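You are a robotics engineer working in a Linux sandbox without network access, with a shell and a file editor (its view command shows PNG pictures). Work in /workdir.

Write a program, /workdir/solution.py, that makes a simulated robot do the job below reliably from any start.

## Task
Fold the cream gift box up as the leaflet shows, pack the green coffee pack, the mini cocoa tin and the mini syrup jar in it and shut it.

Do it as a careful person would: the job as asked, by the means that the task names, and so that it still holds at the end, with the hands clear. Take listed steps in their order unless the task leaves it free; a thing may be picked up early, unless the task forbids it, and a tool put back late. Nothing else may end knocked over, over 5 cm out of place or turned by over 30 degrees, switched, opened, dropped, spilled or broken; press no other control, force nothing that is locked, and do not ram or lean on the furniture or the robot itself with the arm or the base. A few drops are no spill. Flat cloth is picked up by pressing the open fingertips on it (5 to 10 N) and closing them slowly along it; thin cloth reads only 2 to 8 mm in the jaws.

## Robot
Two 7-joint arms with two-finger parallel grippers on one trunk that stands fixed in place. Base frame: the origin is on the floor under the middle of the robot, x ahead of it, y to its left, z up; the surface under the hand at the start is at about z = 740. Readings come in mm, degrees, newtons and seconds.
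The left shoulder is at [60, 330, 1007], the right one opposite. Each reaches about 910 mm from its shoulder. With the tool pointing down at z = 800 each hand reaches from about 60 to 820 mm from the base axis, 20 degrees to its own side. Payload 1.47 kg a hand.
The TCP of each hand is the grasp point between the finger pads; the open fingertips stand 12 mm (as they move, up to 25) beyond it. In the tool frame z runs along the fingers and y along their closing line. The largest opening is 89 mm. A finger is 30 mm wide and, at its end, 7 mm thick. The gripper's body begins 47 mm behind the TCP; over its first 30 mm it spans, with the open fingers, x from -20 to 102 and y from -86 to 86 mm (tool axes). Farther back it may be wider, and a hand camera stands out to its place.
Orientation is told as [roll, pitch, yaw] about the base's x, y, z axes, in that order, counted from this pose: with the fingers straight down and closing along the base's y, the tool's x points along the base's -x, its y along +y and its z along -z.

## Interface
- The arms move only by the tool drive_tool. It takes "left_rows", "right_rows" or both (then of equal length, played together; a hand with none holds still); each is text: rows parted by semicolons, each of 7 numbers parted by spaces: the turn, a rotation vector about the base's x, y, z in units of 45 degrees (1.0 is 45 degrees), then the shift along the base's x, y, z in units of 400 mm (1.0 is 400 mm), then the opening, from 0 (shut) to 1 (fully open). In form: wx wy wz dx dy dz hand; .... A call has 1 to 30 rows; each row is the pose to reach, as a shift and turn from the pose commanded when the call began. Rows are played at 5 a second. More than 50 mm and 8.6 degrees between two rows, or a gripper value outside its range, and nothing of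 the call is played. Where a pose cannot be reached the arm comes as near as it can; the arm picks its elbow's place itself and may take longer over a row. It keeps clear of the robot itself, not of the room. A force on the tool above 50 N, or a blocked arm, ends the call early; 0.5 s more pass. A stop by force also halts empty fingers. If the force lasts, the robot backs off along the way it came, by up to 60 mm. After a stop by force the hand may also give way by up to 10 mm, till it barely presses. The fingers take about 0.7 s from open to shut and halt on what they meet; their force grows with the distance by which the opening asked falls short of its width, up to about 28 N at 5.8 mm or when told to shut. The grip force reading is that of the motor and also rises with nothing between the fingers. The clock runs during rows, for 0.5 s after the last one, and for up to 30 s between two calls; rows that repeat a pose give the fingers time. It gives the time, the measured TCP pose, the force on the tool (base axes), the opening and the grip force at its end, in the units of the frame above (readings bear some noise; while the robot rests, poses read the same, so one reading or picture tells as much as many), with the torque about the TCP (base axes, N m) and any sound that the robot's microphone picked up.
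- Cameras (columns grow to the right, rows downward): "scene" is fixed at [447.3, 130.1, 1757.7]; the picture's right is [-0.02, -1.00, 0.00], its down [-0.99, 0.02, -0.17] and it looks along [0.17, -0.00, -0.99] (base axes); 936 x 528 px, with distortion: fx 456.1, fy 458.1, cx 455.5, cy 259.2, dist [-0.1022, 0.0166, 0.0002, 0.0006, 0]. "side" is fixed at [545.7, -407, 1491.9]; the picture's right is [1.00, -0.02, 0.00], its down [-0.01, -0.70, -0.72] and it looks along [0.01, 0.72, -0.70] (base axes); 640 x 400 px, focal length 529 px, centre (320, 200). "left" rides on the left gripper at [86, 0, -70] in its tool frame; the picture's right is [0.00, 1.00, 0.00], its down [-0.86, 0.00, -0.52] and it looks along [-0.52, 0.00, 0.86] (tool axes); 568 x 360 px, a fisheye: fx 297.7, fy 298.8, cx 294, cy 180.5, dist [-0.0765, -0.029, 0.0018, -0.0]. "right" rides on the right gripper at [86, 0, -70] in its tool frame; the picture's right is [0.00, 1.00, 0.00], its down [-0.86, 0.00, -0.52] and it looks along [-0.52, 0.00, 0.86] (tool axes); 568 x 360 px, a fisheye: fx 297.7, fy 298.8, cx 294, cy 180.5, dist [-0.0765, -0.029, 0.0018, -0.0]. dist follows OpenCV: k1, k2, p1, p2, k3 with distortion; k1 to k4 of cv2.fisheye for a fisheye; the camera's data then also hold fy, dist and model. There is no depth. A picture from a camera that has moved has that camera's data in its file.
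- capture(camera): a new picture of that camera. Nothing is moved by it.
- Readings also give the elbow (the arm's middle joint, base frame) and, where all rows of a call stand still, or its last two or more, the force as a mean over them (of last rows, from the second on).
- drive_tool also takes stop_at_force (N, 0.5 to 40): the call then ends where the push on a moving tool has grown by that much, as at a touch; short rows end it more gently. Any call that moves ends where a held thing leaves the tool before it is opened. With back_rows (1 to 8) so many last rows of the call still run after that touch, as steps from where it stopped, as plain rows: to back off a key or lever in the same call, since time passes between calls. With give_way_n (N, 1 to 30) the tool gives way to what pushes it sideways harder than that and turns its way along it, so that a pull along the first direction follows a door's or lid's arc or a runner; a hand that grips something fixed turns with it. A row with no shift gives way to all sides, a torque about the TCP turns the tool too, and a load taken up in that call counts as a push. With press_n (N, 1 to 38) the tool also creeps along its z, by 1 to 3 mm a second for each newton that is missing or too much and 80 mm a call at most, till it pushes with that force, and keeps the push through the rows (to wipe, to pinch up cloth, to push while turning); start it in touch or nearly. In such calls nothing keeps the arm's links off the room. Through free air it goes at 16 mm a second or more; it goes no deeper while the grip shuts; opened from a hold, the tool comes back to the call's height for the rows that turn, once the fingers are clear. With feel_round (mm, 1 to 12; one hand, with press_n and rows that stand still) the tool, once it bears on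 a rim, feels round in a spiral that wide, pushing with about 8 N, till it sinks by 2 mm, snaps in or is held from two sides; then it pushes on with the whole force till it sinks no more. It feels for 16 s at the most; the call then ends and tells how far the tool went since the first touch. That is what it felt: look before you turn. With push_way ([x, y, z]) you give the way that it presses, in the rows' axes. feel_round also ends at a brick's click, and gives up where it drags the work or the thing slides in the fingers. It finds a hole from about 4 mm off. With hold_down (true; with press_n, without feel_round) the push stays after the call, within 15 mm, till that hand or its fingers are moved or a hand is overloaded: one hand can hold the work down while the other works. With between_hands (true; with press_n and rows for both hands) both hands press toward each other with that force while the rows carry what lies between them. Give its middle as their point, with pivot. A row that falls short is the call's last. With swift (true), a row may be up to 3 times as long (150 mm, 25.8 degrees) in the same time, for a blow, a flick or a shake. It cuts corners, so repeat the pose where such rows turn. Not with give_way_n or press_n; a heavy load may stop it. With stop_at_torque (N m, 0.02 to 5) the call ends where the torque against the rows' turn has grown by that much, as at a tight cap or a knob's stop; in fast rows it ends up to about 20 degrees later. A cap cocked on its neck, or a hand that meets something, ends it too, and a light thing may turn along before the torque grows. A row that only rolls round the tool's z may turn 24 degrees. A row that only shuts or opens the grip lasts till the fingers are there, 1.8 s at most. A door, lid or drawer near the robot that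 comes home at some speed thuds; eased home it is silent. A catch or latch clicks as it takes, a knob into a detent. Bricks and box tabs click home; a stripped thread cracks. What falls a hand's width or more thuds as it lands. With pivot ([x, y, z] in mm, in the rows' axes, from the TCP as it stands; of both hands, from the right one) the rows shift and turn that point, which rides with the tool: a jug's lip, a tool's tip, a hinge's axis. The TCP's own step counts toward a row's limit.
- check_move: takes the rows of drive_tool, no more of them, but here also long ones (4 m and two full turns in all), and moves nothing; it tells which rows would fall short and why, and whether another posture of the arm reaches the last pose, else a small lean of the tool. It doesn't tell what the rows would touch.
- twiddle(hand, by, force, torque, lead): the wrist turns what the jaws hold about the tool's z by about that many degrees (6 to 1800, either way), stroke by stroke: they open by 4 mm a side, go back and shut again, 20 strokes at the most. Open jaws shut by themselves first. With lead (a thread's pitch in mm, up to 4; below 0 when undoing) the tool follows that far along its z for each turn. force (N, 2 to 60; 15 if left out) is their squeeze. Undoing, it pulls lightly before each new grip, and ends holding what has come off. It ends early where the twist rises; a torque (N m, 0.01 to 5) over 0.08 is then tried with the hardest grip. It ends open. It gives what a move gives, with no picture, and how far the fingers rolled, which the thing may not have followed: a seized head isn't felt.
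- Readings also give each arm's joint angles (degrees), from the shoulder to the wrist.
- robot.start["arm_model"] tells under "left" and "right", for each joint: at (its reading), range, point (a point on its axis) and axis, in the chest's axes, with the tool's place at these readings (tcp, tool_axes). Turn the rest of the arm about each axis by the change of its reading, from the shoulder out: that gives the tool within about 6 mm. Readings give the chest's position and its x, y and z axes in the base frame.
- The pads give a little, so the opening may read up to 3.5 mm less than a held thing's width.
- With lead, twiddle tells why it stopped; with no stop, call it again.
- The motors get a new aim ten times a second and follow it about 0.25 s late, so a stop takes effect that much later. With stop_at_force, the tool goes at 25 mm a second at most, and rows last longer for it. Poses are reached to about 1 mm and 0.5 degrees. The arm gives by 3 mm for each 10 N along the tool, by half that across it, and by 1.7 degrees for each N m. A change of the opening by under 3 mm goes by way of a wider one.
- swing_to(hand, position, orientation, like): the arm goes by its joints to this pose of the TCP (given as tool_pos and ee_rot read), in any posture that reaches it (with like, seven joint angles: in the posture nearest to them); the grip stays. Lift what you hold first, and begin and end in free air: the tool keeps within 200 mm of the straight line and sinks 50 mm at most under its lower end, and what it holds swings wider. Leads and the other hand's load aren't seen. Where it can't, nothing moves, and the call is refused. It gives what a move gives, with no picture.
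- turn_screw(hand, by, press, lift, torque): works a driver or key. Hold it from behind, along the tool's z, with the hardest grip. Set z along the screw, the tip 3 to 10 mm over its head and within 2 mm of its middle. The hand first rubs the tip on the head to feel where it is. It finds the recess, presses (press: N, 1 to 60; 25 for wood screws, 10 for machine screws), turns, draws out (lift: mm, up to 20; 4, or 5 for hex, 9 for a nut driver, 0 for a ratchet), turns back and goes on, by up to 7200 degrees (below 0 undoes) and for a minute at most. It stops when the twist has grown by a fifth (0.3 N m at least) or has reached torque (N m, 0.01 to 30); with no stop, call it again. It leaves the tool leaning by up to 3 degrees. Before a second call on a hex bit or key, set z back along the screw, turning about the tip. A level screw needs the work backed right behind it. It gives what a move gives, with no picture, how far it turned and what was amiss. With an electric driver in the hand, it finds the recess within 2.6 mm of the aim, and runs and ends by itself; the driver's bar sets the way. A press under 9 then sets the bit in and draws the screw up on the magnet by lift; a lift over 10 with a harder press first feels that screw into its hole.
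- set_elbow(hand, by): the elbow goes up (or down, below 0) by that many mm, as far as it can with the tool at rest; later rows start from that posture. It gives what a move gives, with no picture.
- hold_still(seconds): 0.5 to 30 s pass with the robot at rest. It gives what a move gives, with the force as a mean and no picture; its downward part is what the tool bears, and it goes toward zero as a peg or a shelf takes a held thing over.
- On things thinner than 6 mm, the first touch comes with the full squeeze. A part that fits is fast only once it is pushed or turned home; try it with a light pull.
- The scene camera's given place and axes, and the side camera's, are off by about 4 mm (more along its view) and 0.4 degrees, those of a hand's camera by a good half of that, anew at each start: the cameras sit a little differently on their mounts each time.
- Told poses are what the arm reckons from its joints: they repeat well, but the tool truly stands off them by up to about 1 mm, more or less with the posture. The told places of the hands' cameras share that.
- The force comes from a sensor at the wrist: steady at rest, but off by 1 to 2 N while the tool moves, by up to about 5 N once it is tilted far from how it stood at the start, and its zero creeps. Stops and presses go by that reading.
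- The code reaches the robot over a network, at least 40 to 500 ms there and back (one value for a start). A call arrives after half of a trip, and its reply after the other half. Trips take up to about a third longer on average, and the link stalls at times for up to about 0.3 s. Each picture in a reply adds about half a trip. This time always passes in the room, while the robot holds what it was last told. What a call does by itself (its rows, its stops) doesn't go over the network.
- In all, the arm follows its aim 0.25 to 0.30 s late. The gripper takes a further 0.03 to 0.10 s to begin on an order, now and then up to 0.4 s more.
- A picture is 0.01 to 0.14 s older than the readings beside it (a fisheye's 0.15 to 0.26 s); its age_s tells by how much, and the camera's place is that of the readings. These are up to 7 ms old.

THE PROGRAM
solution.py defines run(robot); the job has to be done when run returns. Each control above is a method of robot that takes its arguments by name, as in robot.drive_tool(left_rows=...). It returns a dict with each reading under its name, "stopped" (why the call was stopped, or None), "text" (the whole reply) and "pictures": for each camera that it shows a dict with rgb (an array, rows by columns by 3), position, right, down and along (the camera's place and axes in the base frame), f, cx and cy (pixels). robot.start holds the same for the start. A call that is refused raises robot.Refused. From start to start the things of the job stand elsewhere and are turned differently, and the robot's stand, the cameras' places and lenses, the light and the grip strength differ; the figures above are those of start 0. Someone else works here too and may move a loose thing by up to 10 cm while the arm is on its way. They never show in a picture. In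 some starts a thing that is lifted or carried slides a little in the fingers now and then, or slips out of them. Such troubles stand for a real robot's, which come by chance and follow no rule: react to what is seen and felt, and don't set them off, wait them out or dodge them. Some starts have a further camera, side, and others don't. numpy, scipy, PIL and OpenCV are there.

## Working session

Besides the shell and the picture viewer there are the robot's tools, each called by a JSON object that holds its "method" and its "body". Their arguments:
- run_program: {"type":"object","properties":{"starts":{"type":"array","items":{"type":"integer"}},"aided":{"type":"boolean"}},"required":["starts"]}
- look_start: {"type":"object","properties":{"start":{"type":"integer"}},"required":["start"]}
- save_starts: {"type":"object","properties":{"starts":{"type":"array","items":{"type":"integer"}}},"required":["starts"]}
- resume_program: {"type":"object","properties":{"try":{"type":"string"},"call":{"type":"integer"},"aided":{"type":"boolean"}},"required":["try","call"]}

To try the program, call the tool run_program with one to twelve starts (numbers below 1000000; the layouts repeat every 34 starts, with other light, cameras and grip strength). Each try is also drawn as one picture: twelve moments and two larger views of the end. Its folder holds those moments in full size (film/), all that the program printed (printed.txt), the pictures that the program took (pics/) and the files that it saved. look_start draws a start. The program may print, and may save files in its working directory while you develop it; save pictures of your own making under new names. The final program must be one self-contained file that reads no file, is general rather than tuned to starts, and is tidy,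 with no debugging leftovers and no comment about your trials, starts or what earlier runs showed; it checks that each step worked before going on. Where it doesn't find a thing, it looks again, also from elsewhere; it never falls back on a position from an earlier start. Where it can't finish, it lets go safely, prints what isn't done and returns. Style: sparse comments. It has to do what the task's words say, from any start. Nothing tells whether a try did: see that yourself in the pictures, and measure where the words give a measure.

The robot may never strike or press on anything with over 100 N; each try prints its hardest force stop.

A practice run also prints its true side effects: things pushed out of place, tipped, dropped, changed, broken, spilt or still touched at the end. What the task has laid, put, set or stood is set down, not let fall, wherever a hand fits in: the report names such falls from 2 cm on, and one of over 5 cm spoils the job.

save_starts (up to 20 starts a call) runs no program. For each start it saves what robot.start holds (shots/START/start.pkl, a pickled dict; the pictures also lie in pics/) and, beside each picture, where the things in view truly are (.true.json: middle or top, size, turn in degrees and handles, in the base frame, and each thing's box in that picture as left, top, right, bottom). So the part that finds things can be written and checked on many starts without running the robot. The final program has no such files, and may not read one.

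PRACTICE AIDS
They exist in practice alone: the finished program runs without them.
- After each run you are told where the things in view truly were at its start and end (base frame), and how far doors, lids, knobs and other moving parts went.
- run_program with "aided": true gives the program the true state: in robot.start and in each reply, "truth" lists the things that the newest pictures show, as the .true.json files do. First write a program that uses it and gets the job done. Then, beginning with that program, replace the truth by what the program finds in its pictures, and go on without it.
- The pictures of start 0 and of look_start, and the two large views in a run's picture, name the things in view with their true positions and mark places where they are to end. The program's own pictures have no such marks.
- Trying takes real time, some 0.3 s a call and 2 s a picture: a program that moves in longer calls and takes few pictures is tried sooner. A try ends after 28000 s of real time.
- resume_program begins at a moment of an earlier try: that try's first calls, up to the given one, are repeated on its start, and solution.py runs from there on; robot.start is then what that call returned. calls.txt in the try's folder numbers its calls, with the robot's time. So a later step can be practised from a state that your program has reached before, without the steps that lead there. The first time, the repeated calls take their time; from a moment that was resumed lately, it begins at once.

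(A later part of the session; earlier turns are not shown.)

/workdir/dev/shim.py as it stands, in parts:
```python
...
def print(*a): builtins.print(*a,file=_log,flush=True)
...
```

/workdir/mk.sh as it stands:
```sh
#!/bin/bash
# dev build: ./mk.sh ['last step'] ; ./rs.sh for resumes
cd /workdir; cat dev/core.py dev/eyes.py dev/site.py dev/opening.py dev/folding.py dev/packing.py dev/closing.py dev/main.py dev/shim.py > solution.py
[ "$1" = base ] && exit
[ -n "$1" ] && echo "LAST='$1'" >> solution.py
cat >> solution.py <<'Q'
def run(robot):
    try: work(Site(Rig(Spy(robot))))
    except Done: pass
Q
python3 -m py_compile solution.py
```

```bash
cd /workdir; cat dev/core.py
```

```text
import functools
import heapq
import itertools
import re

import cv2
import numpy as np
from scipy import ndimage, optimize
from scipy.spatial.transform import Rotation

X, Y, Z = np.eye(3)
DOWN = np.diag([-1., 1., -1.])
HANDS = ('left', 'right')
SIDE = {'left': 1, 'right': -1}
HAND = {1: 'left', -1: 'right'}
OTHER = {'left': 'right', 'right': 'left'}
TABLE = 740.
SPAN = 88.7
AMPLE = 24.
CARRY, HOVER = 68., 100.
MAST = np.array([-105., 0.])


class Trouble(Exception):
    pass


def unit(v):
    v = np.asarray(v, float)
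    return v / np.linalg.norm(v)


def rot(axis, deg):
    return Rotation.from_rotvec(unit(axis) * np.radians(deg)).as_matrix()


def rotvec(R):
    return Rotation.from_matrix(R).as_rotvec()


def wrap(deg):
    return (deg + 180) % 360 - 180


def sin(deg):
    return np.sin(np.radians(deg))


def cos(deg):
    return np.cos(np.radians(deg))


def tool(fingers, camera):
    """Tool orientation from the way the fingers point and the side the camera is on."""
    z = unit(fingers)
    x = unit(camera - z * (camera @ z))
    return np.stack([x, np.cross(z, x), z], 1)


def tip(gap, x=0., y=0.):
    """A point level with the fingertips, in the tool frame."""
    return np.array([x, y, np.interp(gap / SPAN, [0, .25, .5, .75, 1], [23.7, 24.6, 23.3, 19, 11.7])])


class Frame:
    def __init__(self, o, R):
        self.o, self.R = np.asarray(o, float), R

    @staticmethod
    def flat(x, y, yaw):
        return Frame([x, y, TABLE], rot(Z, yaw))

    @property
    def yaw(self):
        return np.degrees(np.arctan2(self.R[1, 0], self.R[0, 0]))

    def out(self, p):
        return self.o + np.asarray(p, float) @ self.R.T

    def into(self, p):
        return (np.asarray(p, float) - self.o) @ self.R

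    def sub(self, p, R=np.eye(3)):
        return Frame(self.out(p), self.R @ R)

    def at(self, p, R, gap, point=None):
        """The pose (TCP, orientation, gap) that puts a point of the tool, by default its tip, at p."""
        R = self.R @ R
        return self.out(p) - R @ (tip(gap) if point is None else point), R, gap


WORLD = Frame(np.zeros(3), np.eye(3))


def shifted(pose, by, gap=None):
    return pose[0] + by, pose[1], pose[2] if gap is None else gap


def backed(pose, mm, gap=None):
    return shifted(pose, -mm * pose[1][:, 2], gap)


def raised(pose, height):
    return shifted(pose, Z * max(0, TABLE + height - pose[0][2]))


def turned(pose, point, axis, deg):
    R = rot(axis, deg)
    return point + R @ (pose[0] - point), R @ pose[1], pose[2]


def between(a, b, k):
    turn = Rotation.from_rotvec(rotvec(b[1] @ a[1].T) * k).as_matrix()
    return a[0] + (b[0] - a[0]) * k, turn @ a[1], a[2] + (b[2] - a[2]) * k


def rows_needed(a, b, step, turn):
    return int(max(np.linalg.norm(b[0] - a[0]) / step, np.degrees(np.linalg.norm(rotvec(b[1] @ a[1].T))) / turn,
                   abs(b[2] - a[2]) / max(step, 4), 1e-3) - 1e-6) + 1


def dense(path, step, turn):
    out = []
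    for a, b in zip(path, path[1:]):
        n = rows_needed(a, b, step, turn)
        out += [between(a, b, (k + 1) / n) for k in range(n)]
    return out


class Arm:
    RADII = np.array([56, 56, 58, 56, 52, 54, 50, 30, 46, 56, 54, 50, 50, 28, 24, 24, 24.])
    LINKS = 11
    HAND = np.array([[0, 0, -150], [-5, 0, -90], [86, 0, -70], [0, 40, -50], [0, -40, -50], [0, 0, 2.]])

    def __init__(self, model, chest, side):
        self.side = side
        self.axes = np.array([unit(a) for a in model['axis']])
        self.points = np.array(model['point']) + chest
        self.zero = np.array(model['at'])
        self.tcp = np.array(model['tcp']) + chest
        self.R = Rotation.from_matrix(np.array(model['tool_axes']).T).as_matrix()
        self.low, self.high = np.array(model['range']).T
        self.low[3] += 15  # The elbow is never quite straight.
        self.K = np.array([np.cross(np.eye(3), a) for a in self.axes])
        self.KK = self.K @ self.K

    def fk(self, q):
        d = (q - self.zero)[:, None, None]
        R, t, P, A = np.eye(3), np.zeros(3), [], []
        for a, p, Q in zip(self.axes, self.points, np.eye(3) + sin(d) * self.K + (1 - cos(d)) * self.KK):
            P.append(R @ p + t)
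            A.append(R @ a)
            R = R @ Q
            t = P[-1] - R @ p
        return R @ self.tcp + t, R @ self.R, np.array(P), np.array(A)

    def ik(self, q, p, R, tries=12):
        """Least joint motion from q, as the rows are played. Gives the joints, the miss and the free direction."""
        for _ in range(tries):
            t, Q, P, A = self.fk(q)
            D = R @ Q.T
            e = np.r_[(p - t) / 300, D[2, 1] - D[1, 2], D[0, 2] - D[2, 0], D[1, 0] - D[0, 1]] * [1, 1, 1, .5, .5, .5]
            J = np.vstack([np.cross(A, t - P).T / 300, A.T])
            if np.abs(e).max() < 2e-3:
                break
            d = J.T @ np.linalg.solve(J @ J.T + 1e-4 * np.eye(6), e)
            q = q + np.degrees(d * min(1, .3 / np.abs(d).max()))
        return q, np.abs(e).max() * 300, J

    def postures(self, p, R):
        """Postures that reach a pose: elbow up, then swung round to either side."""
        sign = np.sign(self.axes[0, 2])
        w = p - R[:, 2] * 247 - self.points[0]
        q = np.array([sign * np.degrees(np.arctan2(w[1], w[0])), 20, 0, 100, 0, 60, 0])
        for pose in dense([(*self.fk(q)[:2], 0), (p, R, 0)], 60, 20):
            q, miss, J = self.ik(q, *pose[:2])
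        found = [q]
        for way in (1, -1):
            q, last = found[0], way * np.array([1., 0, -1, 0, 0, 0, 0])
            for k in range(10):
                free = np.linalg.svd(self.ik(q, p, R)[2])[2][-1]
                last = free * np.sign(free @ last)
                q = self.ik(q + 14 * last, p, R)[0]
                found += [q] * (k % 2)
        return [wrap(q) for q in found] if miss < 2 else []

    def spheres(self, q):
        """The links as spheres; the housings of elbow and wrist stand out to the arm's own side."""
        t, R, P, A = self.fk(q)
        upper, fore = P[3] - P[1], A[4] * ((P[3] - P[5]) @ A[4])
        elbow, wrist = self.side * A[3], self.side * A[5]
        return np.array([P[1] + .35 * upper + 20 * elbow, P[1] + .7 * upper, P[3], P[3] + 68 * elbow,
                         P[5] + fore + 50 * elbow, P[5] + .75 * fore + 10 * elbow, P[5] + .48 * fore,
                         P[5] + .22 * fore + 70 * wrist, P[5] + 58 * wrist, P[5], t - 235 * R[:, 2],
                         *(t + self.HAND @ R.T)])


class Plan:
    """A way to the start of a path: rows out, perhaps a swing of the joints, and rows back."""

    def __init__(self, least, cost, path, first, out, swing=None, back=()):
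        self.least, self.path, self.first = least, path, first
        self.score = min(least, 40) - cost - .3 * max(abs(first[2]) - 45, 0)
        self.out, self.swing, self.back, self.number = out, swing, back, 0


class Rig:
    def __init__(self, robot):
        self.robot, self.reply = robot, robot.start
        chest = np.array(robot.start['chest position'])
        self.arm = {h: Arm(robot.start['arm_model'][h], chest, SIDE[h]) for h in HANDS}
        self.cmd = {h: (*self.pose(h), min(self.gap(h), SPAN)) for h in HANDS}
        self.wall, self.leaflet, self.solids, self.others = np.inf, None, [], None
        self.held, self.clicks = {}, 0

    def pose(self, h):
        R = Rotation.from_euler('xyz', self.reply[h + '_ee_rot'], degrees=True).as_matrix() @ DOWN
        return np.array(self.reply[h + '_tool_pos'], float), R

    def point(self, h, point):
        p, R = self.pose(h)
        return p + R @ point

    def gap(self, h):
        return self.reply[h + '_finger_gap']

    def force(self, h):
        return np.array(self.reply[h + '_force'], float)

    def joints(self, h):
        return np.array(self.reply[h + '_joint angles'], float)

    def astray(self, h):
        """How much farther a hand is from its commanded pose than its load accounts for."""
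        (p, R), (aim, aimed, _) = self.pose(h), self.cmd[h]
        return np.linalg.norm(p - aim) + 100 * np.linalg.norm(rotvec(R @ aimed.T)) - np.linalg.norm(self.force(h))

    def play(self, paths, step=45., turn=8., touch=None):
        """Moves one hand, or both in step, through lists of poses. A push that grows by touch (N) is an error."""
        paths = {h: [self.cmd[h]] + list(path) for h, path in paths.items()}
        rows = {h: [] for h in paths}
        for i in range(max(map(len, paths.values())) - 1):
            legs = {h: (p[min(i, len(p) - 1)], p[min(i + 1, len(p) - 1)]) for h, p in paths.items()}
            n = max(rows_needed(*leg, step, turn) for leg in legs.values())
            for h, leg in legs.items():
                rows[h] += [between(*leg, (k + 1) / n) for k in range(n)]
        if not rows[h]:
            return
        for i in range(0, len(rows[h]), 30):
            part = {h: r[i:i + 30] for h, r in rows.items()}
            for h, r in part.items():
                self.guard(h, r)
            self.reply = self.robot.drive_tool(**{h + '_rows': self.text(h, r) for h, r in part.items()},
                                               **({'stop_at_force': touch} if touch else {}))
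            stopped = self.reply['stopped']
            self.clicks += 'click' in str(self.reply.get('heard'))
            for h, r in part.items():
                moved = np.linalg.norm(r[-1][0] - self.cmd[h][0]) > 5
                self.cmd[h] = r[-1]
                if moved and self.astray(h) > 20:
                    stopped = stopped or 'the %s hand fell short' % h
                if stopped or moved and self.astray(h) > 4:
                    note(self, 'resync %.1f' % self.astray(h), h)
                    self.cmd[h] = (*self.pose(h), min(self.gap(h), SPAN) if stopped and h not in self.held else r[-1][2])
            for hand, (what, least) in list(self.held.items()):
                if self.gap(hand) < least:
                    del self.held[hand]
                    raise Trouble('the %s slipped out of the fingers' % what)
            if stopped and 'left the tool' in stopped:
                # Card that gives way in the jaws reads like a lost load.
                done = i + int((re.findall(r'row (\d+)', stopped) or [len(part[h])])[0])
                return self.play({h: r[max(done - 2, 0):] for h, r in rows.items()}, step, turn, touch)
            if stopped:
                raise Trouble('a move was stopped: ' + stopped)

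    def guard(self, h, rows):
        q, arm = self.joints(h), self.arm[h]
        limit = max(self.wall, (arm.spheres(q)[:, 1] + arm.RADII).max()) + 4
        for pose in rows:
            q = arm.ik(q, *pose[:2])[0]
            if (arm.spheres(q)[:, 1] + arm.RADII).max() > limit:
                raise Trouble('the %s arm would meet the wall' % h)

    def text(self, h, rows):
        p0, R0, _ = self.cmd[h]
        return ';'.join(' '.join('%.5f' % v for v in (*np.degrees(rotvec(R @ R0.T)) / 45, *(p - p0) / 400,
                                                      np.clip(gap / SPAN, 0, 1))) for p, R, gap in rows)

    def perform(self, h, *legs):
        """Enters and plays legs (hand, poses, step, action afterwards) in which the other hand has a part too."""
        self.enter(h, [pose for leg in legs if leg[0] == h for pose in leg[1]])
        for hand, poses, step, *after in legs:
            self.go(hand, *poses, step=step, turn=6)
            for action in after:
                action()

    def go(self, h, *path, **options):
        return self.play({h: path}, **options)

    def move(self, h, by, **options):
        return self.go(h, shifted(self.cmd[h], by), **options)

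    def grip(self, h, gap):
        self.cmd[h] = shifted(self.cmd[h], 0, gap)
        self.go(h, self.cmd[h])
        return self.gap(h)

    def take(self, h, what, least, most):
        """Shuts the fingers on something whose thickness lies between these bounds."""
        gap = self.grip(h, 0)
        if gap > most:
            self.grip(h, min(gap + 10, SPAN))
            gap = self.grip(h, 0)
        note(self, 'take ' + what, h)
        self.held[h] = what, min(gap, least)
        if not least < gap < most:
            raise Trouble('the %s is not in the fingers: they read %.1f mm' % (what, gap))

    def holder(self, what):
        return next((h for h, held in self.held.items() if held[0] == what), None)

    def release(self, h, gap, far):
        self.held.pop(h, None)
        self.grip(h, gap)
        self.go(h, backed(self.cmd[h], far), step=25)

    def bear(self, h, force, rest=0.):
        """Gives way, or pushes on, until the hand bears down with this force and has no sideways load."""
        for _ in range(9):
            f = self.force(h) - rest
            if abs(f[2] - force) < 3.5 and np.hypot(*f[:2]) < 2.5:
                break
            self.move(h, np.clip([f[0] / 2.2, f[1] / 2.2, (f[2] - force) / 2.6], -5, 5), step=2.5)

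    def feel(self, h, way, force, far, step):
        """Steps along a direction until the push, read at rest, has grown by force."""
        rest = self.force(h)
        for _ in range(int(far / step) + 1):
            self.move(h, way * step)
            push = (rest - self.force(h)) @ way
            if push >= force:
                return push
        return None

    def press(self, h, force):
        """Bears down on what lies just under the hand."""
        rest = self.force(h)
        if self.feel(h, -Z, 3, 12, 2.) is None:
            raise Trouble('nothing to press on')
        self.bear(h, force, rest)

    def from_leaflet(self, points):
        x, y, z = np.moveaxis(self.leaflet.into(points), -1, 0)
        return np.maximum.reduce([.48 * z - .88 * x, z - 270, np.abs(y) - 215])

    def room(self, h, q, transit=False, alone=False):
        """The least clearance (mm) of a posture from joint limits, the room and the other arm; in transit, the work too."""
        arm = self.arm[h]
        c, r, n = arm.spheres(q), arm.RADII, arm.LINKS
        play = np.minimum(q - arm.low, arm.high - q)
        # Near a joint's limit the arm swings its elbow of its own accord.
        gaps = [3 * play, self.wall - c[:, 1] - r - 3 * max(11 - play.min(), 0), c[:n, 2] - r[:n] - TABLE,
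                np.linalg.norm(c[:, :2] - MAST, axis=1) - r - 35]
        if not alone:
            gaps.append(np.linalg.norm(c[:, None] - self.others[:, None], axis=3) - r[:, None] - r - 20)
            gaps[-1][:, n:, n:] += 35 if transit else 60
        if self.leaflet:
            gaps.append(self.from_leaflet(c) - r)
        if transit:
            gaps.append(c[:, 2] - r - TABLE - 25)
            for frame, low, high in self.solids:
                p = frame.into(c)
                gaps.append(np.linalg.norm(p - np.clip(p, low, high), axis=1) - r + 10)
        return min(g.min() for g in gaps)

    def rehearse(self, h, q, path, transit=False, floor=-499, alone=False):
        """The least clearance along a path of poses played from a posture, and the posture at its end."""
        least = np.inf
        for pose in dense(path, 45, 15):
            q, miss, _ = self.arm[h].ik(q, *pose[:2])
            # Near a singular shoulder or wrist there is no telling which way the arm turns.
            regular = 3 * np.hypot(q[[1, 5]], (np.abs(q[[2, 4]]) - 90) / 2).min() - 30
            least = min(least, max(regular, 2), self.room(h, q, transit, alone) if miss < 2 else -500)
            if least < floor:
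                break
        return least, q

    def high(self, h, pose):
        """A pose of the same orientation above everything on the table, on the hand's own side."""
        wrist = pose[0] - 200 * pose[1][:, 2]
        wrist[0] = np.clip(wrist[0], 280, 430)
        wrist[1] = np.clip(wrist[1], 170, min(330, self.wall - 190)) if h == 'left' else np.clip(wrist[1], -380, -170)
        p = wrist + 200 * pose[1][:, 2]
        p[2] = max(p[2], TABLE + 260)
        return p, pose[1], pose[2]

    def plan(self, h, path, later):
        """The best way to the first pose of a path, for the sake of the whole path and of later poses."""
        now, plans = self.cmd[h], []

        def best():
            return max(plans, key=lambda plan: plan.score)

        def leave(pose):
            """A hand that stands in a tight place is free to go, if that makes it no tighter."""
            least, q = self.rehearse(h, self.joints(h), [now, now, pose])
            return (max(least, 30) if least > tight - 3 else least), q

        def course(q, floor=-499):
            least, q = self.rehearse(h, q, path, False, floor)
            return min(least, self.rehearse(h, q, [path[-1], *later], False, floor, True)[0])

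        tight = self.rehearse(h, self.joints(h), [now, now])[0]
        for cost, clear in enumerate((110, 180, 260)):
            over = [raised(now, clear), raised(path[0], clear)]
            a, q = leave(over[0])
            b, q = self.rehearse(h, q, over, True)
            c, q = self.rehearse(h, q, over[1:] + path[:1])
            plans.append(Plan(min(a, b, c, course(q)), 2 * cost, path, q, over + path[:1]))
            if best().score > AMPLE:
                return best()
        exits = []
        nearer = shifted(raised(now, 150), 60 * unit((self.arm[h].points[0] - now[0]) * [1, 1, 0]))
        for way in ([raised(now, 180)], [raised(now, 270)], [raised(backed(now, 70), 220)], [raised(now, 180), self.high(h, now)],
                    [raised(now, 90), nearer, self.high(h, now)],
                    *[[raised(now, 90), turned(raised(now, 180), now[0], Z, angle)] for angle in (-40, 40)]):
            a, q = leave(way[0])
            b, q = self.rehearse(h, q, way, True)
            exits.append((min(a, b), q, way))
        for way in ([raised(path[0], 180)], [raised(path[0], 270)], [self.high(h, path[0]), raised(path[0], 180)]):
            for end in self.arm[h].postures(*way[0][:2]):
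                floor = best().score + 5
                b, first = self.rehearse(h, end, way[:1] + way, True, floor)
                if b > floor:
                    c, first = self.rehearse(h, first, way[-1:] + path[:1], False, floor)
                    b = min(b, c, course(first, floor) if c > floor else c)
                for a, q, out in exits:
                    cost = 5 + .06 * np.abs(end - q)[:6].max() + len(way) + len(out)
                    if min(a, b, 40) - cost > best().score:
                        swung = min(self.room(h, q + k * (end - q), True) for k in np.linspace(.1, .9, 9))
                        plans.append(Plan(min(a, b, swung), cost, path, first, out, (way[0], end), way[1:] + path[:1]))
        return best()

    def mind(self, h, plan=None):
        """Notes the room that an arm takes up: as it stands, or all along the path of a plan."""
        arm, postures = self.arm[h], [plan.first if plan else self.joints(h)]
        for pose in dense(plan.path if plan else [], 45, 15):
            postures.append(arm.ik(postures[-1], *pose[:2])[0])
        self.others = np.array([arm.spheres(q) for q in postures])

    def choose(self, h, paths, beside=None, enough=AMPLE, later=()):
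        """The plan for whichever path suits the arm best; the first with enough room will do."""
        self.mind(OTHER[h], beside)
        plans = []
        for number, path in enumerate(paths):
            plans.append(self.plan(h, path, later))
            plans[-1].number = number
            if plans[-1].least > enough:
                break
        return max(plans, key=lambda plan: plan.score)

    def follow(self, h, plan):
        note(self, 'plan %d least %.0f%s' % (plan.number, plan.least, ' swing' * bool(plan.swing)), h)
        if plan.least < 0:
            raise Trouble('the %s arm has no room for its next move' % h)
        self.go(h, *plan.out)
        if plan.swing:
            self.swing(h, *plan.swing)
            self.go(h, *plan.back)
        return plan

    def enter(self, h, *paths, **options):
        """Brings the hand to the first pose of one of these paths. The other one makes way if it is idle."""
        plan = self.choose(h, paths, **options)
        if plan.least < 12 and OTHER[h] not in self.held and 'beside' not in options:
            self.park(OTHER[h])
            plan = self.choose(h, paths, **options)
        return self.follow(h, plan)

    def park(self, *hands):
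        """Takes hands out of the way, as far as there is room; one may have to wait for the other."""
        for h in hands * len(hands):
            place = [330, min(300, self.wall - 190) if h == 'left' else -380, TABLE + 260]
            if np.linalg.norm(self.cmd[h][0] - place) > 50:
                plan = self.choose(h, [[WORLD.at(place, tool(-Z, camera), 40)] for camera in (-Y, X, Y)])
                if plan.least > 1:
                    self.follow(h, plan)

    def swing(self, h, pose, q):
        angles = Rotation.from_matrix(pose[1] @ DOWN.T).as_euler('xyz', degrees=True)
        self.reply = self.robot.swing_to(hand=h, position=pose[0].tolist(), orientation=angles.tolist(), like=q.tolist())
        self.cmd[h] = (pose[0], pose[1], self.cmd[h][2])
        if self.reply['stopped']:
            self.cmd[h] = (*self.pose(h), self.cmd[h][2])
            raise Trouble('a swing was stopped: ' + self.reply['stopped'])
```

```bash
cd /workdir; cat dev/folding.py
```

```text
def stand_off(R, normal):
    """How far the shut fingers stand out from their tip's middle along a direction."""
    return max(normal @ R @ p for x in (-1, 1) for y in (-1, 1) for p in ([15 * x, 6 * y, 0], [8 * x, 13 * y, -10]))


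def hold_front(site, h):
    """Sees to it that this hand holds the front wall upright, and gives its pose."""
    rig = site.rig
    if not rig.holder('front wall'):
        bring_home(site)
    if rig.holder('front wall') != h:
        box, side = site.box, SIDE[h]
        astride = front_grip(box, 60 * side, side, 24, lean=7)
        rig.enter(h, [backed(astride, 70), astride], later=[tipped(box, astride, 32), leaned(box, astride, 58), astride])
        rig.go(h, astride, step=25, touch=15)
        rig.take(h, 'front wall', 1.2, 5)
        rig.release(OTHER[h], 24, 90)
    return rig.cmd[h]


def raise_back(site):
    """Creases the back wall's hinge by tipping the base up, then bends that wall well past upright."""
    grip = hold_front(site, 'right')
    rig, box = site.rig, site.box

    def push(angle, r, below=0):
        return box.at([HALF_DEPTH + r * cos(angle), 40, r * sin(angle) - below], rot(X, -35) @ tool(-Z, X), 0, tip(0, -15))

    def pushes(*steps):
        return [push(*step) for step in steps]

    pin = pin_path(box, 73, 50, rot(Y, 22) @ rot(X, -28) @ tool(-Z, X))
    rig.perform('left', ('left', pin, 25, lambda: rig.press('left', 30)),
                ('right', [tipped(box, grip, a) for a in (*range(10, 91, 10), 80, 70, 60, 50, 40)], 18, lambda: note(rig, 'tipped', 'right')),
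                ('left', [pin[-1], shifted(pin[-1], 6 * Z)], 8),
                ('left', [backed(pin[-1], 65), push(50, 240)], 40),
                ('right', [tipped(box, grip, a) for a in (30, 20, 10, 0)], 18),
                ('left', pushes((38, 220), (35, 208, 20), *[(a, 196, 22) for a in (40, 50, 60, 70)]), 20),
                ('right', [leaned(box, grip, 70)], 20),
                ('left', pushes((80, 196, 22), (90, 196, 30)), 20),
                ('right', [leaned(box, grip, 45)], 20),
                ('left', pushes((98, 150), (105, 115), (115, 110)), 20),
                ('left', pushes((125, 110), (135, 110), (143, 110), (148, 110)), 8, lambda: note(rig, 'pushed', 'left')),
                ('left', pushes((130, 110), (115, 110), (100, 110), (85, 110), (80, 150), (75, 196), (75, 230)), 20),
                ('right', [grip], 20))
    site.loose.add('lid')
    site.confirm('back', 68, 52)
    shift = home_of(site).o - box.o
    if np.linalg.norm(shift) > 25:
        rig.park('left')
        rig.move('right', shift, step=15)
        site.place(Frame(box.o + shift, box.R))


def ear_sweep(box, side, end, wall_angle):
    """The shut fingertips push an ear of the front (end -1) or back (end 1) wall round its hinge."""
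    hinge = np.array([end * HALF_DEPTH, side * EAR_HINGE, CARD / 2])
    up = np.array([end * cos(wall_angle), 0, sin(wall_angle)])
    inward = np.array([-end * sin(wall_angle), 0, cos(wall_angle)])
    path = []
    for a in (*range(-20, 141, 20), 155):
        along, normal = cos(a) * side * Y + sin(a) * inward, cos(a) * inward - sin(a) * side * Y
        toward = np.interp(a, [60, 140], [0, 20]) * (end > 0)
        R = leaning(side, rot(Z, .7 * side * toward) @ (-side * Y), 45, toward)
        u, v, w = hinge + 20 * up + 30 * along - (stand_off(R, normal) + CARD / 2) * normal
        path.append(box.at([u, v, max(w, lowest(R, 0) + 4)], R, 0))
    return path


def fold_side(site, side):
    """Turns both ears of one side in, then tips the base to get under the side wall and raises that."""
    h, other = HAND[side], HAND[-side]
    grip = hold_front(site, other)
    site.locate()
    rig, box = site.rig, site.box

    def at(u, v, w, lean=45, point=None):
        return box.at([u, side * v, w], leaning(side, -side * Y, lean), 0, point)

    def under(v, w, lean=45):
        return at(-22, v, w, lean, tip(0, 15))

    rear, front = ear_sweep(box, side, 1, site.angles['back']), ear_sweep(box, side, -1, 90)
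    rise = [under(HALF_WIDTH + r * cos(a), r * sin(a), lean)
            for a, r, lean in ((22, 97, 45), (34, 96, 45), (47, 96, 42), (60, 97, 36), (74, 97, 30), (88, 97, 25))]
    rig.perform(h, (h, [at(95, 175, 65), *rear], 14, lambda: note(rig, 'rear', h)),
                (h, [*rear[-2:3:-1], at(0, 160, 40), at(-75, 160, 40)], 25),
                (h, front, 14, lambda: note(rig, 'front', h)),
                (h, [*front[-2:3:-1], at(-25, 170, 45), under(220, 55), under(218, 26)], 25),
                (other, [tipped(box, grip, 16), tipped(box, grip, 32)], 18),
                (h, [under(190, 26)], 15),
                (other, [leaned(box, grip, 58)], 10),
                (h, rise, 14, lambda: note(rig, 'risen', h)),
                (h, [*rise[-2:1:-1], under(185, 70, 40), under(185, 110, 35)], 25),
                (other, [grip], 20))
    site.shape({h + ' front ear': 83, h + ' back ear': 76})
    site.confirm(h + ' wall', 36, 18)


def draw_down(site, h, floor, rest, forward=0.):
    """Moves a pinch down, free of sideways load, until the fingertips are this low or the push is high."""
    rig, R = site.rig, site.box.R
    for _ in range(14):
        f = R.T @ (rig.force(h) - rest)
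        if rig.point(h, tip(0))[2] < TABLE + floor or f[2] > 41:
            break
        rig.move(h, R @ [f[0] / 5 - forward, np.clip(f[1] / 2, -2, 2), -5 if f[2] < 22 else -2.5], step=3)
    rig.bear(h, 5, rest)


def take_ears(site):
    """The right hand pinches both ears of its side and draws the back one down, which sets its wall upright."""
    hold_front(site, 'left')
    rig = site.rig

    def at(u, w, gap, v=EAR_HINGE):
        return site.box.at([u, -v, w], leaning(-1, -X, 0, 9), gap)

    for attempt in range(3):
        site.locate()
        rig.enter('right', [at(7, 80, 30, 96), at(7, 26, 30), at(0, 0, 0)])
        rig.go('right', at(7, 27, 30, 96), step=20, touch=15)
        rest = rig.force('right')
        rig.go('right', at(7, 27, 10), step=4)
        rig.take('right', 'pair of ears', 1.5, 6.5)
        draw_down(site, 'right', max(8, 28 - .75 * (90 - site.angles['back'])), rest, 1)
        note(rig, 'ears', 'right')
        front, ears = (site.box.into(rig.point(h, tip(0))) for h in HANDS)
        site.place(site.box.sub([front[0] + HALF_DEPTH, ears[1] + EAR_HINGE, 0]))
        if site.gauge('back', 86) > 80:
            rig.release('left', 24, 90)
            return site.confirm('front', 90, 80)
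        rig.release('right', 30, 70)
        site.gauge('back', 68)
        site.gauge('left wall', 30)
    raise Trouble('the back wall could not be drawn upright')


def roll_over(site, side):
    """Stands a side wall up, rolls its inner wall over the ears and presses the tabs into their slots."""
    rig, box, h = site.rig, site.box, HAND[side]

    def at(v, w, gap, lean=0, point=None, u=-4, yaw=0):
        return box.at([u, side * v, w], leaning(side, rot(Z, side * yaw) @ -X, lean, 8), gap, point)

    def heel(v, w, lean, yaw):
        return at(v, w, 0, lean, tip(0, 15 * sin(yaw), -side * 14 * cos(yaw)) - 10 * Z, -12, yaw)

    def inner(v, w, lean, gap, u=-12, yaw=0):
        return at(v, w, gap, lean, tip(gap, 0, -side * (gap / 2 + 3)), u, yaw)

    def approach(yaw):
        if h + ' rim' in site.angles:
            return [heel(150, 28, 20, yaw), heel(125, 45, 15, .6 * yaw), inner(100, 62, 8, 20), inner(80, 60, 0, 36)]
        rise = [heel(HALF_WIDTH + r * cos(a), r * sin(a), lean, yaw * min(1, 1.4 - a / 100)) for a, r, lean in
                ((14, 130, 20), (18, 102, 24), (30, 98, 30), (45, 96, 34), (60, 96, 32), (75, 96, 28), (88, 96, 25))]
        return rise + [inner(90 - r * sin(a) + 5 * cos(a), 54 + r * cos(a), lean, gap, yaw=yaw * max(60 - a, 0) / 140)
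                       for a, r, lean, gap in ((20, 38, 20, 10), (40, 35, 15, 20), (60, 31, 10, 28), (80, 28, 5, 36))]

    down = [inner(63, 54, 0, 36), *[inner(63, w, 0, 36, -4) for w in (42, 30, 18)]]
    clicks = rig.clicks
    for attempt in range(3):
        path = rig.enter(h, *[approach(yaw) + down for yaw in (70, 0, 90)], later=[at(89, 100, 0)]).path
        rig.go(h, *path[:-8], step=14)
        rig.go(h, *path[-8:], step=8)
        note(rig, 'down', h)
        site.shape({h + ' ' + part: angle for part, angle in LOCKED.items()})
        rest = rig.force(h)
        rig.go(h, *[at(EAR_HINGE - .25 * (gap - 10), 18, gap) for gap in (28, 28, 20, 20, 14, 14, 10, 10)], step=4)
        if rig.grip(h, 6.3) < 11.5:
            note(rig, 'squeezed', h)
            draw_down(site, h, 13, rest)
        note(rig, 'drawn', h)
        rig.grip(h, 16)
        rig.go(h, at(89, 16, 30), at(89, 66, 30), step=15)
        rig.grip(h, 0)
        note(rig, 'let go', h)
        rest = rig.force(h)
        rig.go(h, at(89, 60, 0), step=10)
        if rig.feel(h, -Z, 3, 8, 2):
            rig.bear(h, 20 if rig.clicks > clicks else 28, rest)
        note(rig, 'rim at %.1f' % (rig.point(h, tip(0))[2] - TABLE), h)
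        rig.go(h, at(89, 64, 0), at(89, 100, 0), step=15)
        if rig.clicks > clicks:
            return site.locked.add(h)
    raise Trouble('the tabs of the %s wall did not click home' % h)


def side_grip(box, side, gap=0.):
    return box.at([-12, side * EAR_HINGE, 38], leaning(side, -X, 0, 16), gap)


def hold_side(site, side, later=()):
    rig, h = site.rig, HAND[side]
    astride = side_grip(site.box, side, 28)
    rig.enter(h, [backed(astride, 50), astride, *later])
    rig.go(h, astride, step=25, touch=15)
    rig.take(h, 'side wall', 8, 11.5)
    rig.move(h, -3 * Z)


def set_straight(site, free=()):
    """Finds the box. If it has been moved from its place, a hand slides it back by a side wall."""
    rig, home = site.rig, site.home
    site.locate(free)
    turn = wrap(home.yaw - site.box.yaw)
    if site.angles.get('lid', 0) > 15 or np.linalg.norm(site.box.o - home.o) < 25 and abs(turn) < 8:
        return
    rig.park(*HANDS)
    site.locate(HANDS)
    frames = [site.box] + route(site, home, turn)[0]
    slides = {side: [shifted(side_grip(frame, side), -2 * Z) for frame in frames] for side in HAND}
    side = max(HAND, key=lambda side: rig.choose(HAND[side], [[backed(slides[side][0], 50)] + slides[side]]).score)
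    hold_side(site, side, slides[side])
    rig.go(HAND[side], *slides[side], step=12, turn=4)
    site.place(home)
    rig.release(HAND[side], 24, 60)
    rig.park(HAND[side])
    site.locate(HANDS)


def lock_left(site):
    if 'left' not in site.locked:
        take_ears(site)
        roll_over(site, 1)


def lock_right(site):
    rig = site.rig
    if 'right' not in site.locked:
        site.locate()
        hold_side(site, 1)
        if rig.holder('pair of ears'):
            rig.release('right', 30, 90)
        site.loose.discard('front')
        site.shape({'front': 84, 'back': 85})
        site.locate()
        roll_over(site, -1)
        rig.release('left', 28, 70)
    site.home = Frame.flat(*site.box.o[:2], 0)
    rig.park('right')
```

```bash
cd /workdir; ls runs/080_start325 runs/080_start325/pics | head -80; cat mon.sh; tail -30 runs/080_start325/calls.txt | cut -c1-150
```

```text
runs/080_start325:
calls.txt
film
film.png
joints.txt
log.txt
pics
printed.txt
solution.py
state_356.pkl
state_379.pkl
state_407.pkl

runs/080_start325/pics:
403_scene.json
403_scene.png
404_left.json
404_left.png
424_left.json
424_left.png
425_scene.json
425_scene.png
426_left.json
426_left.png
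427_scene.json
427_scene.png
428_left.json
428_left.png
450_left.json
450_left.png
451_scene.json
451_scene.png
452_left.json
452_left.png
456_scene.json
456_scene.png
457_left.json
457_left.png
473_left.json
473_left.png
474_scene.json
474_scene.png
475_left.json
475_left.png
#!/bin/bash
# ./mon.sh RUNDIR name... : montage of pics/NAME.png into tmp/a.png
cd /workdir/runs/$1; shift; python3 - "$@" <<'P'
import cv2,sys,numpy as np,os
ims=[]
for n in sys.argv[1:]:
    f=[k for k in (n+'.png','pics/'+n+'.png','film/'+n+'.png') if os.path.exists(k)]
    if not f: continue
    i=cv2.imread(f[0])
    if i.shape[0]==360: i=i[::-1,::-1]
    if i.shape[0]==528: i=i[100:400,230:710]
    i=cv2.resize(i,(512,320)).copy(); cv2.putText(i,n,(5,20),0,.7,(0,255,255),2); ims.append(i)
c=2 if len(ims)<=4 else 3
while len(ims)%c: ims.append(ims[0]*0)
cv2.imwrite('/workdir/tmp/a.png',np.vstack([np.hstack(ims[k:k+c]) for k in range(0,len(ims),c)]))
P
399 669.0 s swing_to
400 670.0 s drive_tool
401 673.5 s drive_tool
402 673.5 s capture
403 673.6 s capture
404 673.8 s capture
405 676.9 s drive_tool
406 678.9 s swing_to
407 680.7 s drive_tool
408 680.8 s capture
409 680.9 s capture
410 685.1 s drive_tool
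411 688.7 s drive_tool
412 690.4 s drive_tool
413 693.4 s drive_tool
414 694.4 s drive_tool
415 696.0 s drive_tool
416 697.0 s drive_tool
417 698.5 s drive_tool
418 699.5 s drive_tool
419 700.5 s drive_tool
420 701.5 s drive_tool
421 703.1 s drive_tool
422 704.8 s drive_tool
423 708.7 s drive_tool
424 712.3 s drive_tool
425 712.4 s capture
426 712.5 s capture
427 712.6 s capture
428 716.5 s drive_tool
```

```bash
cd /workdir; ./mon.sh 080_start325 450_left 451_scene 473_left 474_scene
```

```text
(no output)
```

View /workdir/tmp/a.png

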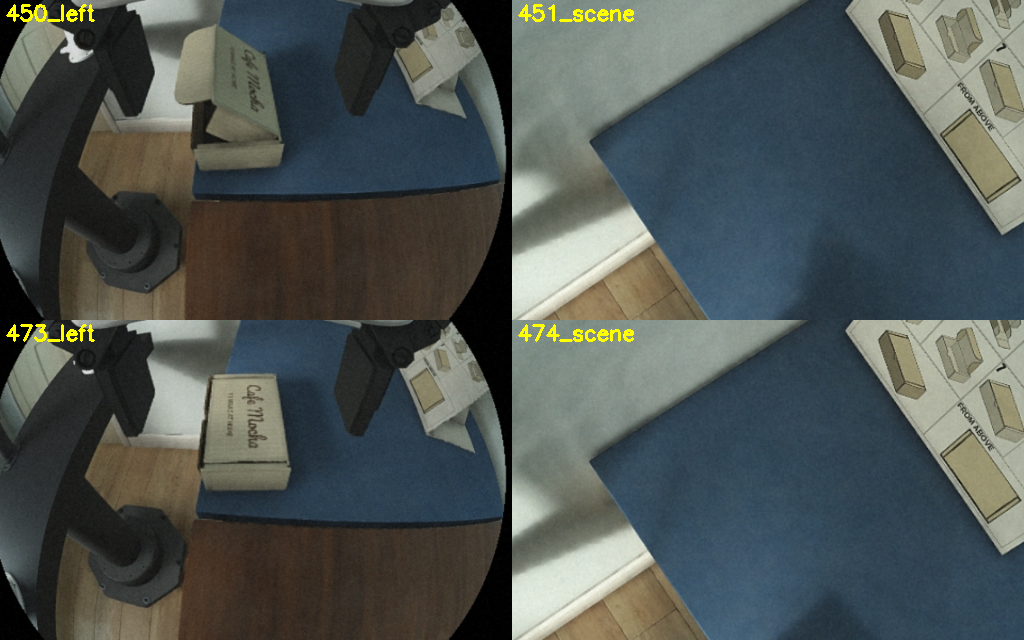

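```bash
cd /workdir; cat runs/080_start325/pics/451_scene.json; python3 -c "
import cv2;print(cv2.imread('runs/080_start325/pics/451_scene.png').shape)"; cat runs/080_start325/pics/403_scene.json; ls shots | tr '\n' ' '; cat shots/325/pics/*scene.json
```

```text
{"position": [422.3, 157.8, 1709.7], "right": [0.8176, -0.5758, 0.0], "down": [-0.549, -0.7795, -0.3018], "along": [0.1738, 0.2467, -0.9534], "f": 645.5, "cx": 455.5, "cy": 259.2, "fy": 648.4, "dist": [-0.1022, 0.0166, 0.0002, 0.0006, 0], "model": "radial", "age_s": 0.043}(528, 936, 3)
{"position": [422.3, 157.8, 1709.7], "right": [0.8176, -0.5758, 0.0], "down": [-0.549, -0.7795, -0.3018], "along": [0.1738, 0.2467, -0.9534], "f": 645.5, "cx": 455.5, "cy": 259.2, "fy": 648.4, "dist": [-0.1022, 0.0166, 0.0002, 0.0006, 0], "model": "radial", "age_s": 0.038}0 1 10 11 12 13 14 15 16 17 18 19 2 20 21 22 23 24 25 26 27 28 29 3 30 300 301 302 303 304 305 306 307 308 309 31 310 311 312 313 314 315 316 317 318 319 32 320 321 322 323 324 325 326 327 328 329 33 330 331 332 333 334 335 336 337 338 339 340 341 342 343 344 345 346 347 348 349 350 351 352 353 354 355 356 357 358 359 4 5 6 7 8 9 {"position": [422.3, 157.8, 1709.7], "right": [0.8176, -0.5758, 0.0], "down": [-0.549, -0.7795, -0.3018], "along": [0.1738, 0.2467, -0.9534], "f": 645.5, "cx": 455.5, "cy": 259.2, "fy": 648.4, "dist": [-0.1022, 0.0166, 0.0002, 0.0006, 0], "model": "radial", "age_s": 0.083}
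```

View /workdir/runs/080_start325/pics/451_scene.png

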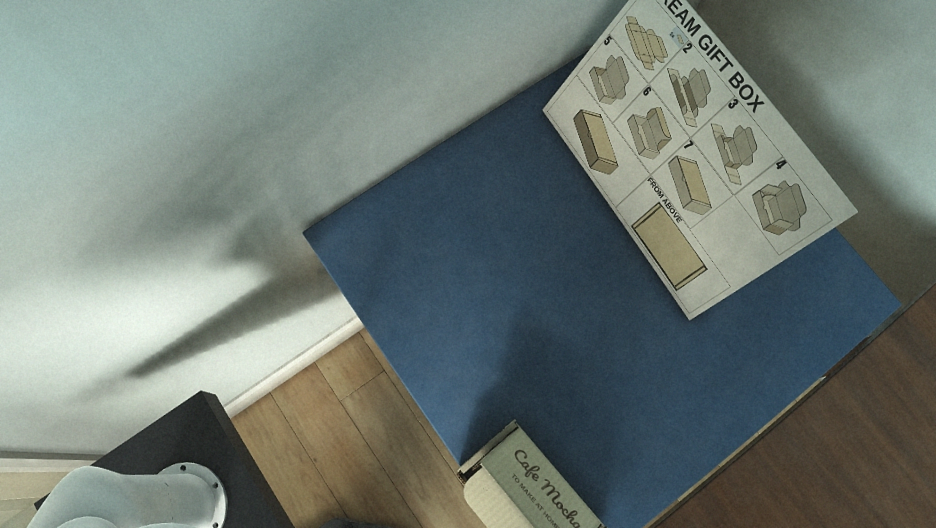

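```bash
cd /workdir; ./mk.sh; OMP_NUM_THREADS=1 timeout 560 python3 tmp/mock.py all 2>&1 | tail -40 | cut -c1-200
```

```text
 0 wall27 home [467. -39.] t502 cpu10 low {} []
 1 wall36 home [478.  18.] t473 cpu9 low {} []
 2 wall18 home [478. -37.] t548 cpu17 low {} ['relay coffee pack']
 3 wall25 home [474.  15.] t495 cpu11 low {'shut the lid': 9} []
 4 wall20 home [465.  63.] t498 cpu12 low {} []
 5 wall23 home [468. -35.] t486 cpu11 low {'raise the back wall': 3} []
 6 wall22 home [415.  18.] t481 cpu15 low {'turn in the right ears': 10} []
 7 wall16 home [478.  13.] t482 cpu12 low {'shut the lid': 10} []
 8 wall37 home [475.  17.] t460 cpu8 low {'shut the lid': 9} []
 9 wall29 home [519.  18.] t469 cpu9 low {} []
10 wall25 home [472.  19.] t460 cpu9 low {'shut the lid': 9} []
11 wall24 home [453. -38.] t523 cpu13 low {} ['relay coffee pack']
12 wall32 home [468.  20.] t513 cpu18 low {'raise the front wall': 5} []
13 wall4 home [474. -35.] t509 cpu14 low {} []
14 wall12 home [466.  53.] t505 cpu12 low {} []
15 wall20 home [476. -37.] t484 cpu9 low {} []
16 wall35 home [466.  67.] t477 cpu10 low {} []
17 wall19 home [475. -32.] t486 cpu10 low {} []
18 wall19 home [473. -36.] t480 cpu10 low {} []
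19 wall19 home [476.  65.] t503 cpu13 low {} []
20 wall28 home [466.  86.] t493 cpu11 low {'turn in the right ears': 2} []
21 wall32 home [475.  11.] t490 cpu14 low {'shut the lid': 5} []
22 wall19 home [475. -42.] t497 cpu12 low {} []
23 wall19 home [465. -33.] t482 cpu10 low {'lock the right wall': 11} []
24 wall18 home [472. -33.] t484 cpu10 low {} []
25 wall19 home [475. -33.] t489 cpu10 low {} []
26 wall18 home [466. -40.] t489 cpu11 low {} []
27 wall26 home [467.  14.] t479 cpu9 low {} []
28 wall3 home [525.  13.] t480 cpu11 low {} ['relay coffee pack']
29 wall25 home [473.  62.] t493 cpu10 low {} ['relay coffee pack']
30 wall29 home [474.  63.] t475 cpu9 low {} []
31 wall8 home [424.  -1.] t488 cpu13 low {'pack the cocoa tin': 5} ['relay coffee pack']
32 wall30 home [471.  15.] t466 cpu9 low {'shut the lid': 7} []
33 wall16 home [466.  18.] t497 cpu11 low {} []
```

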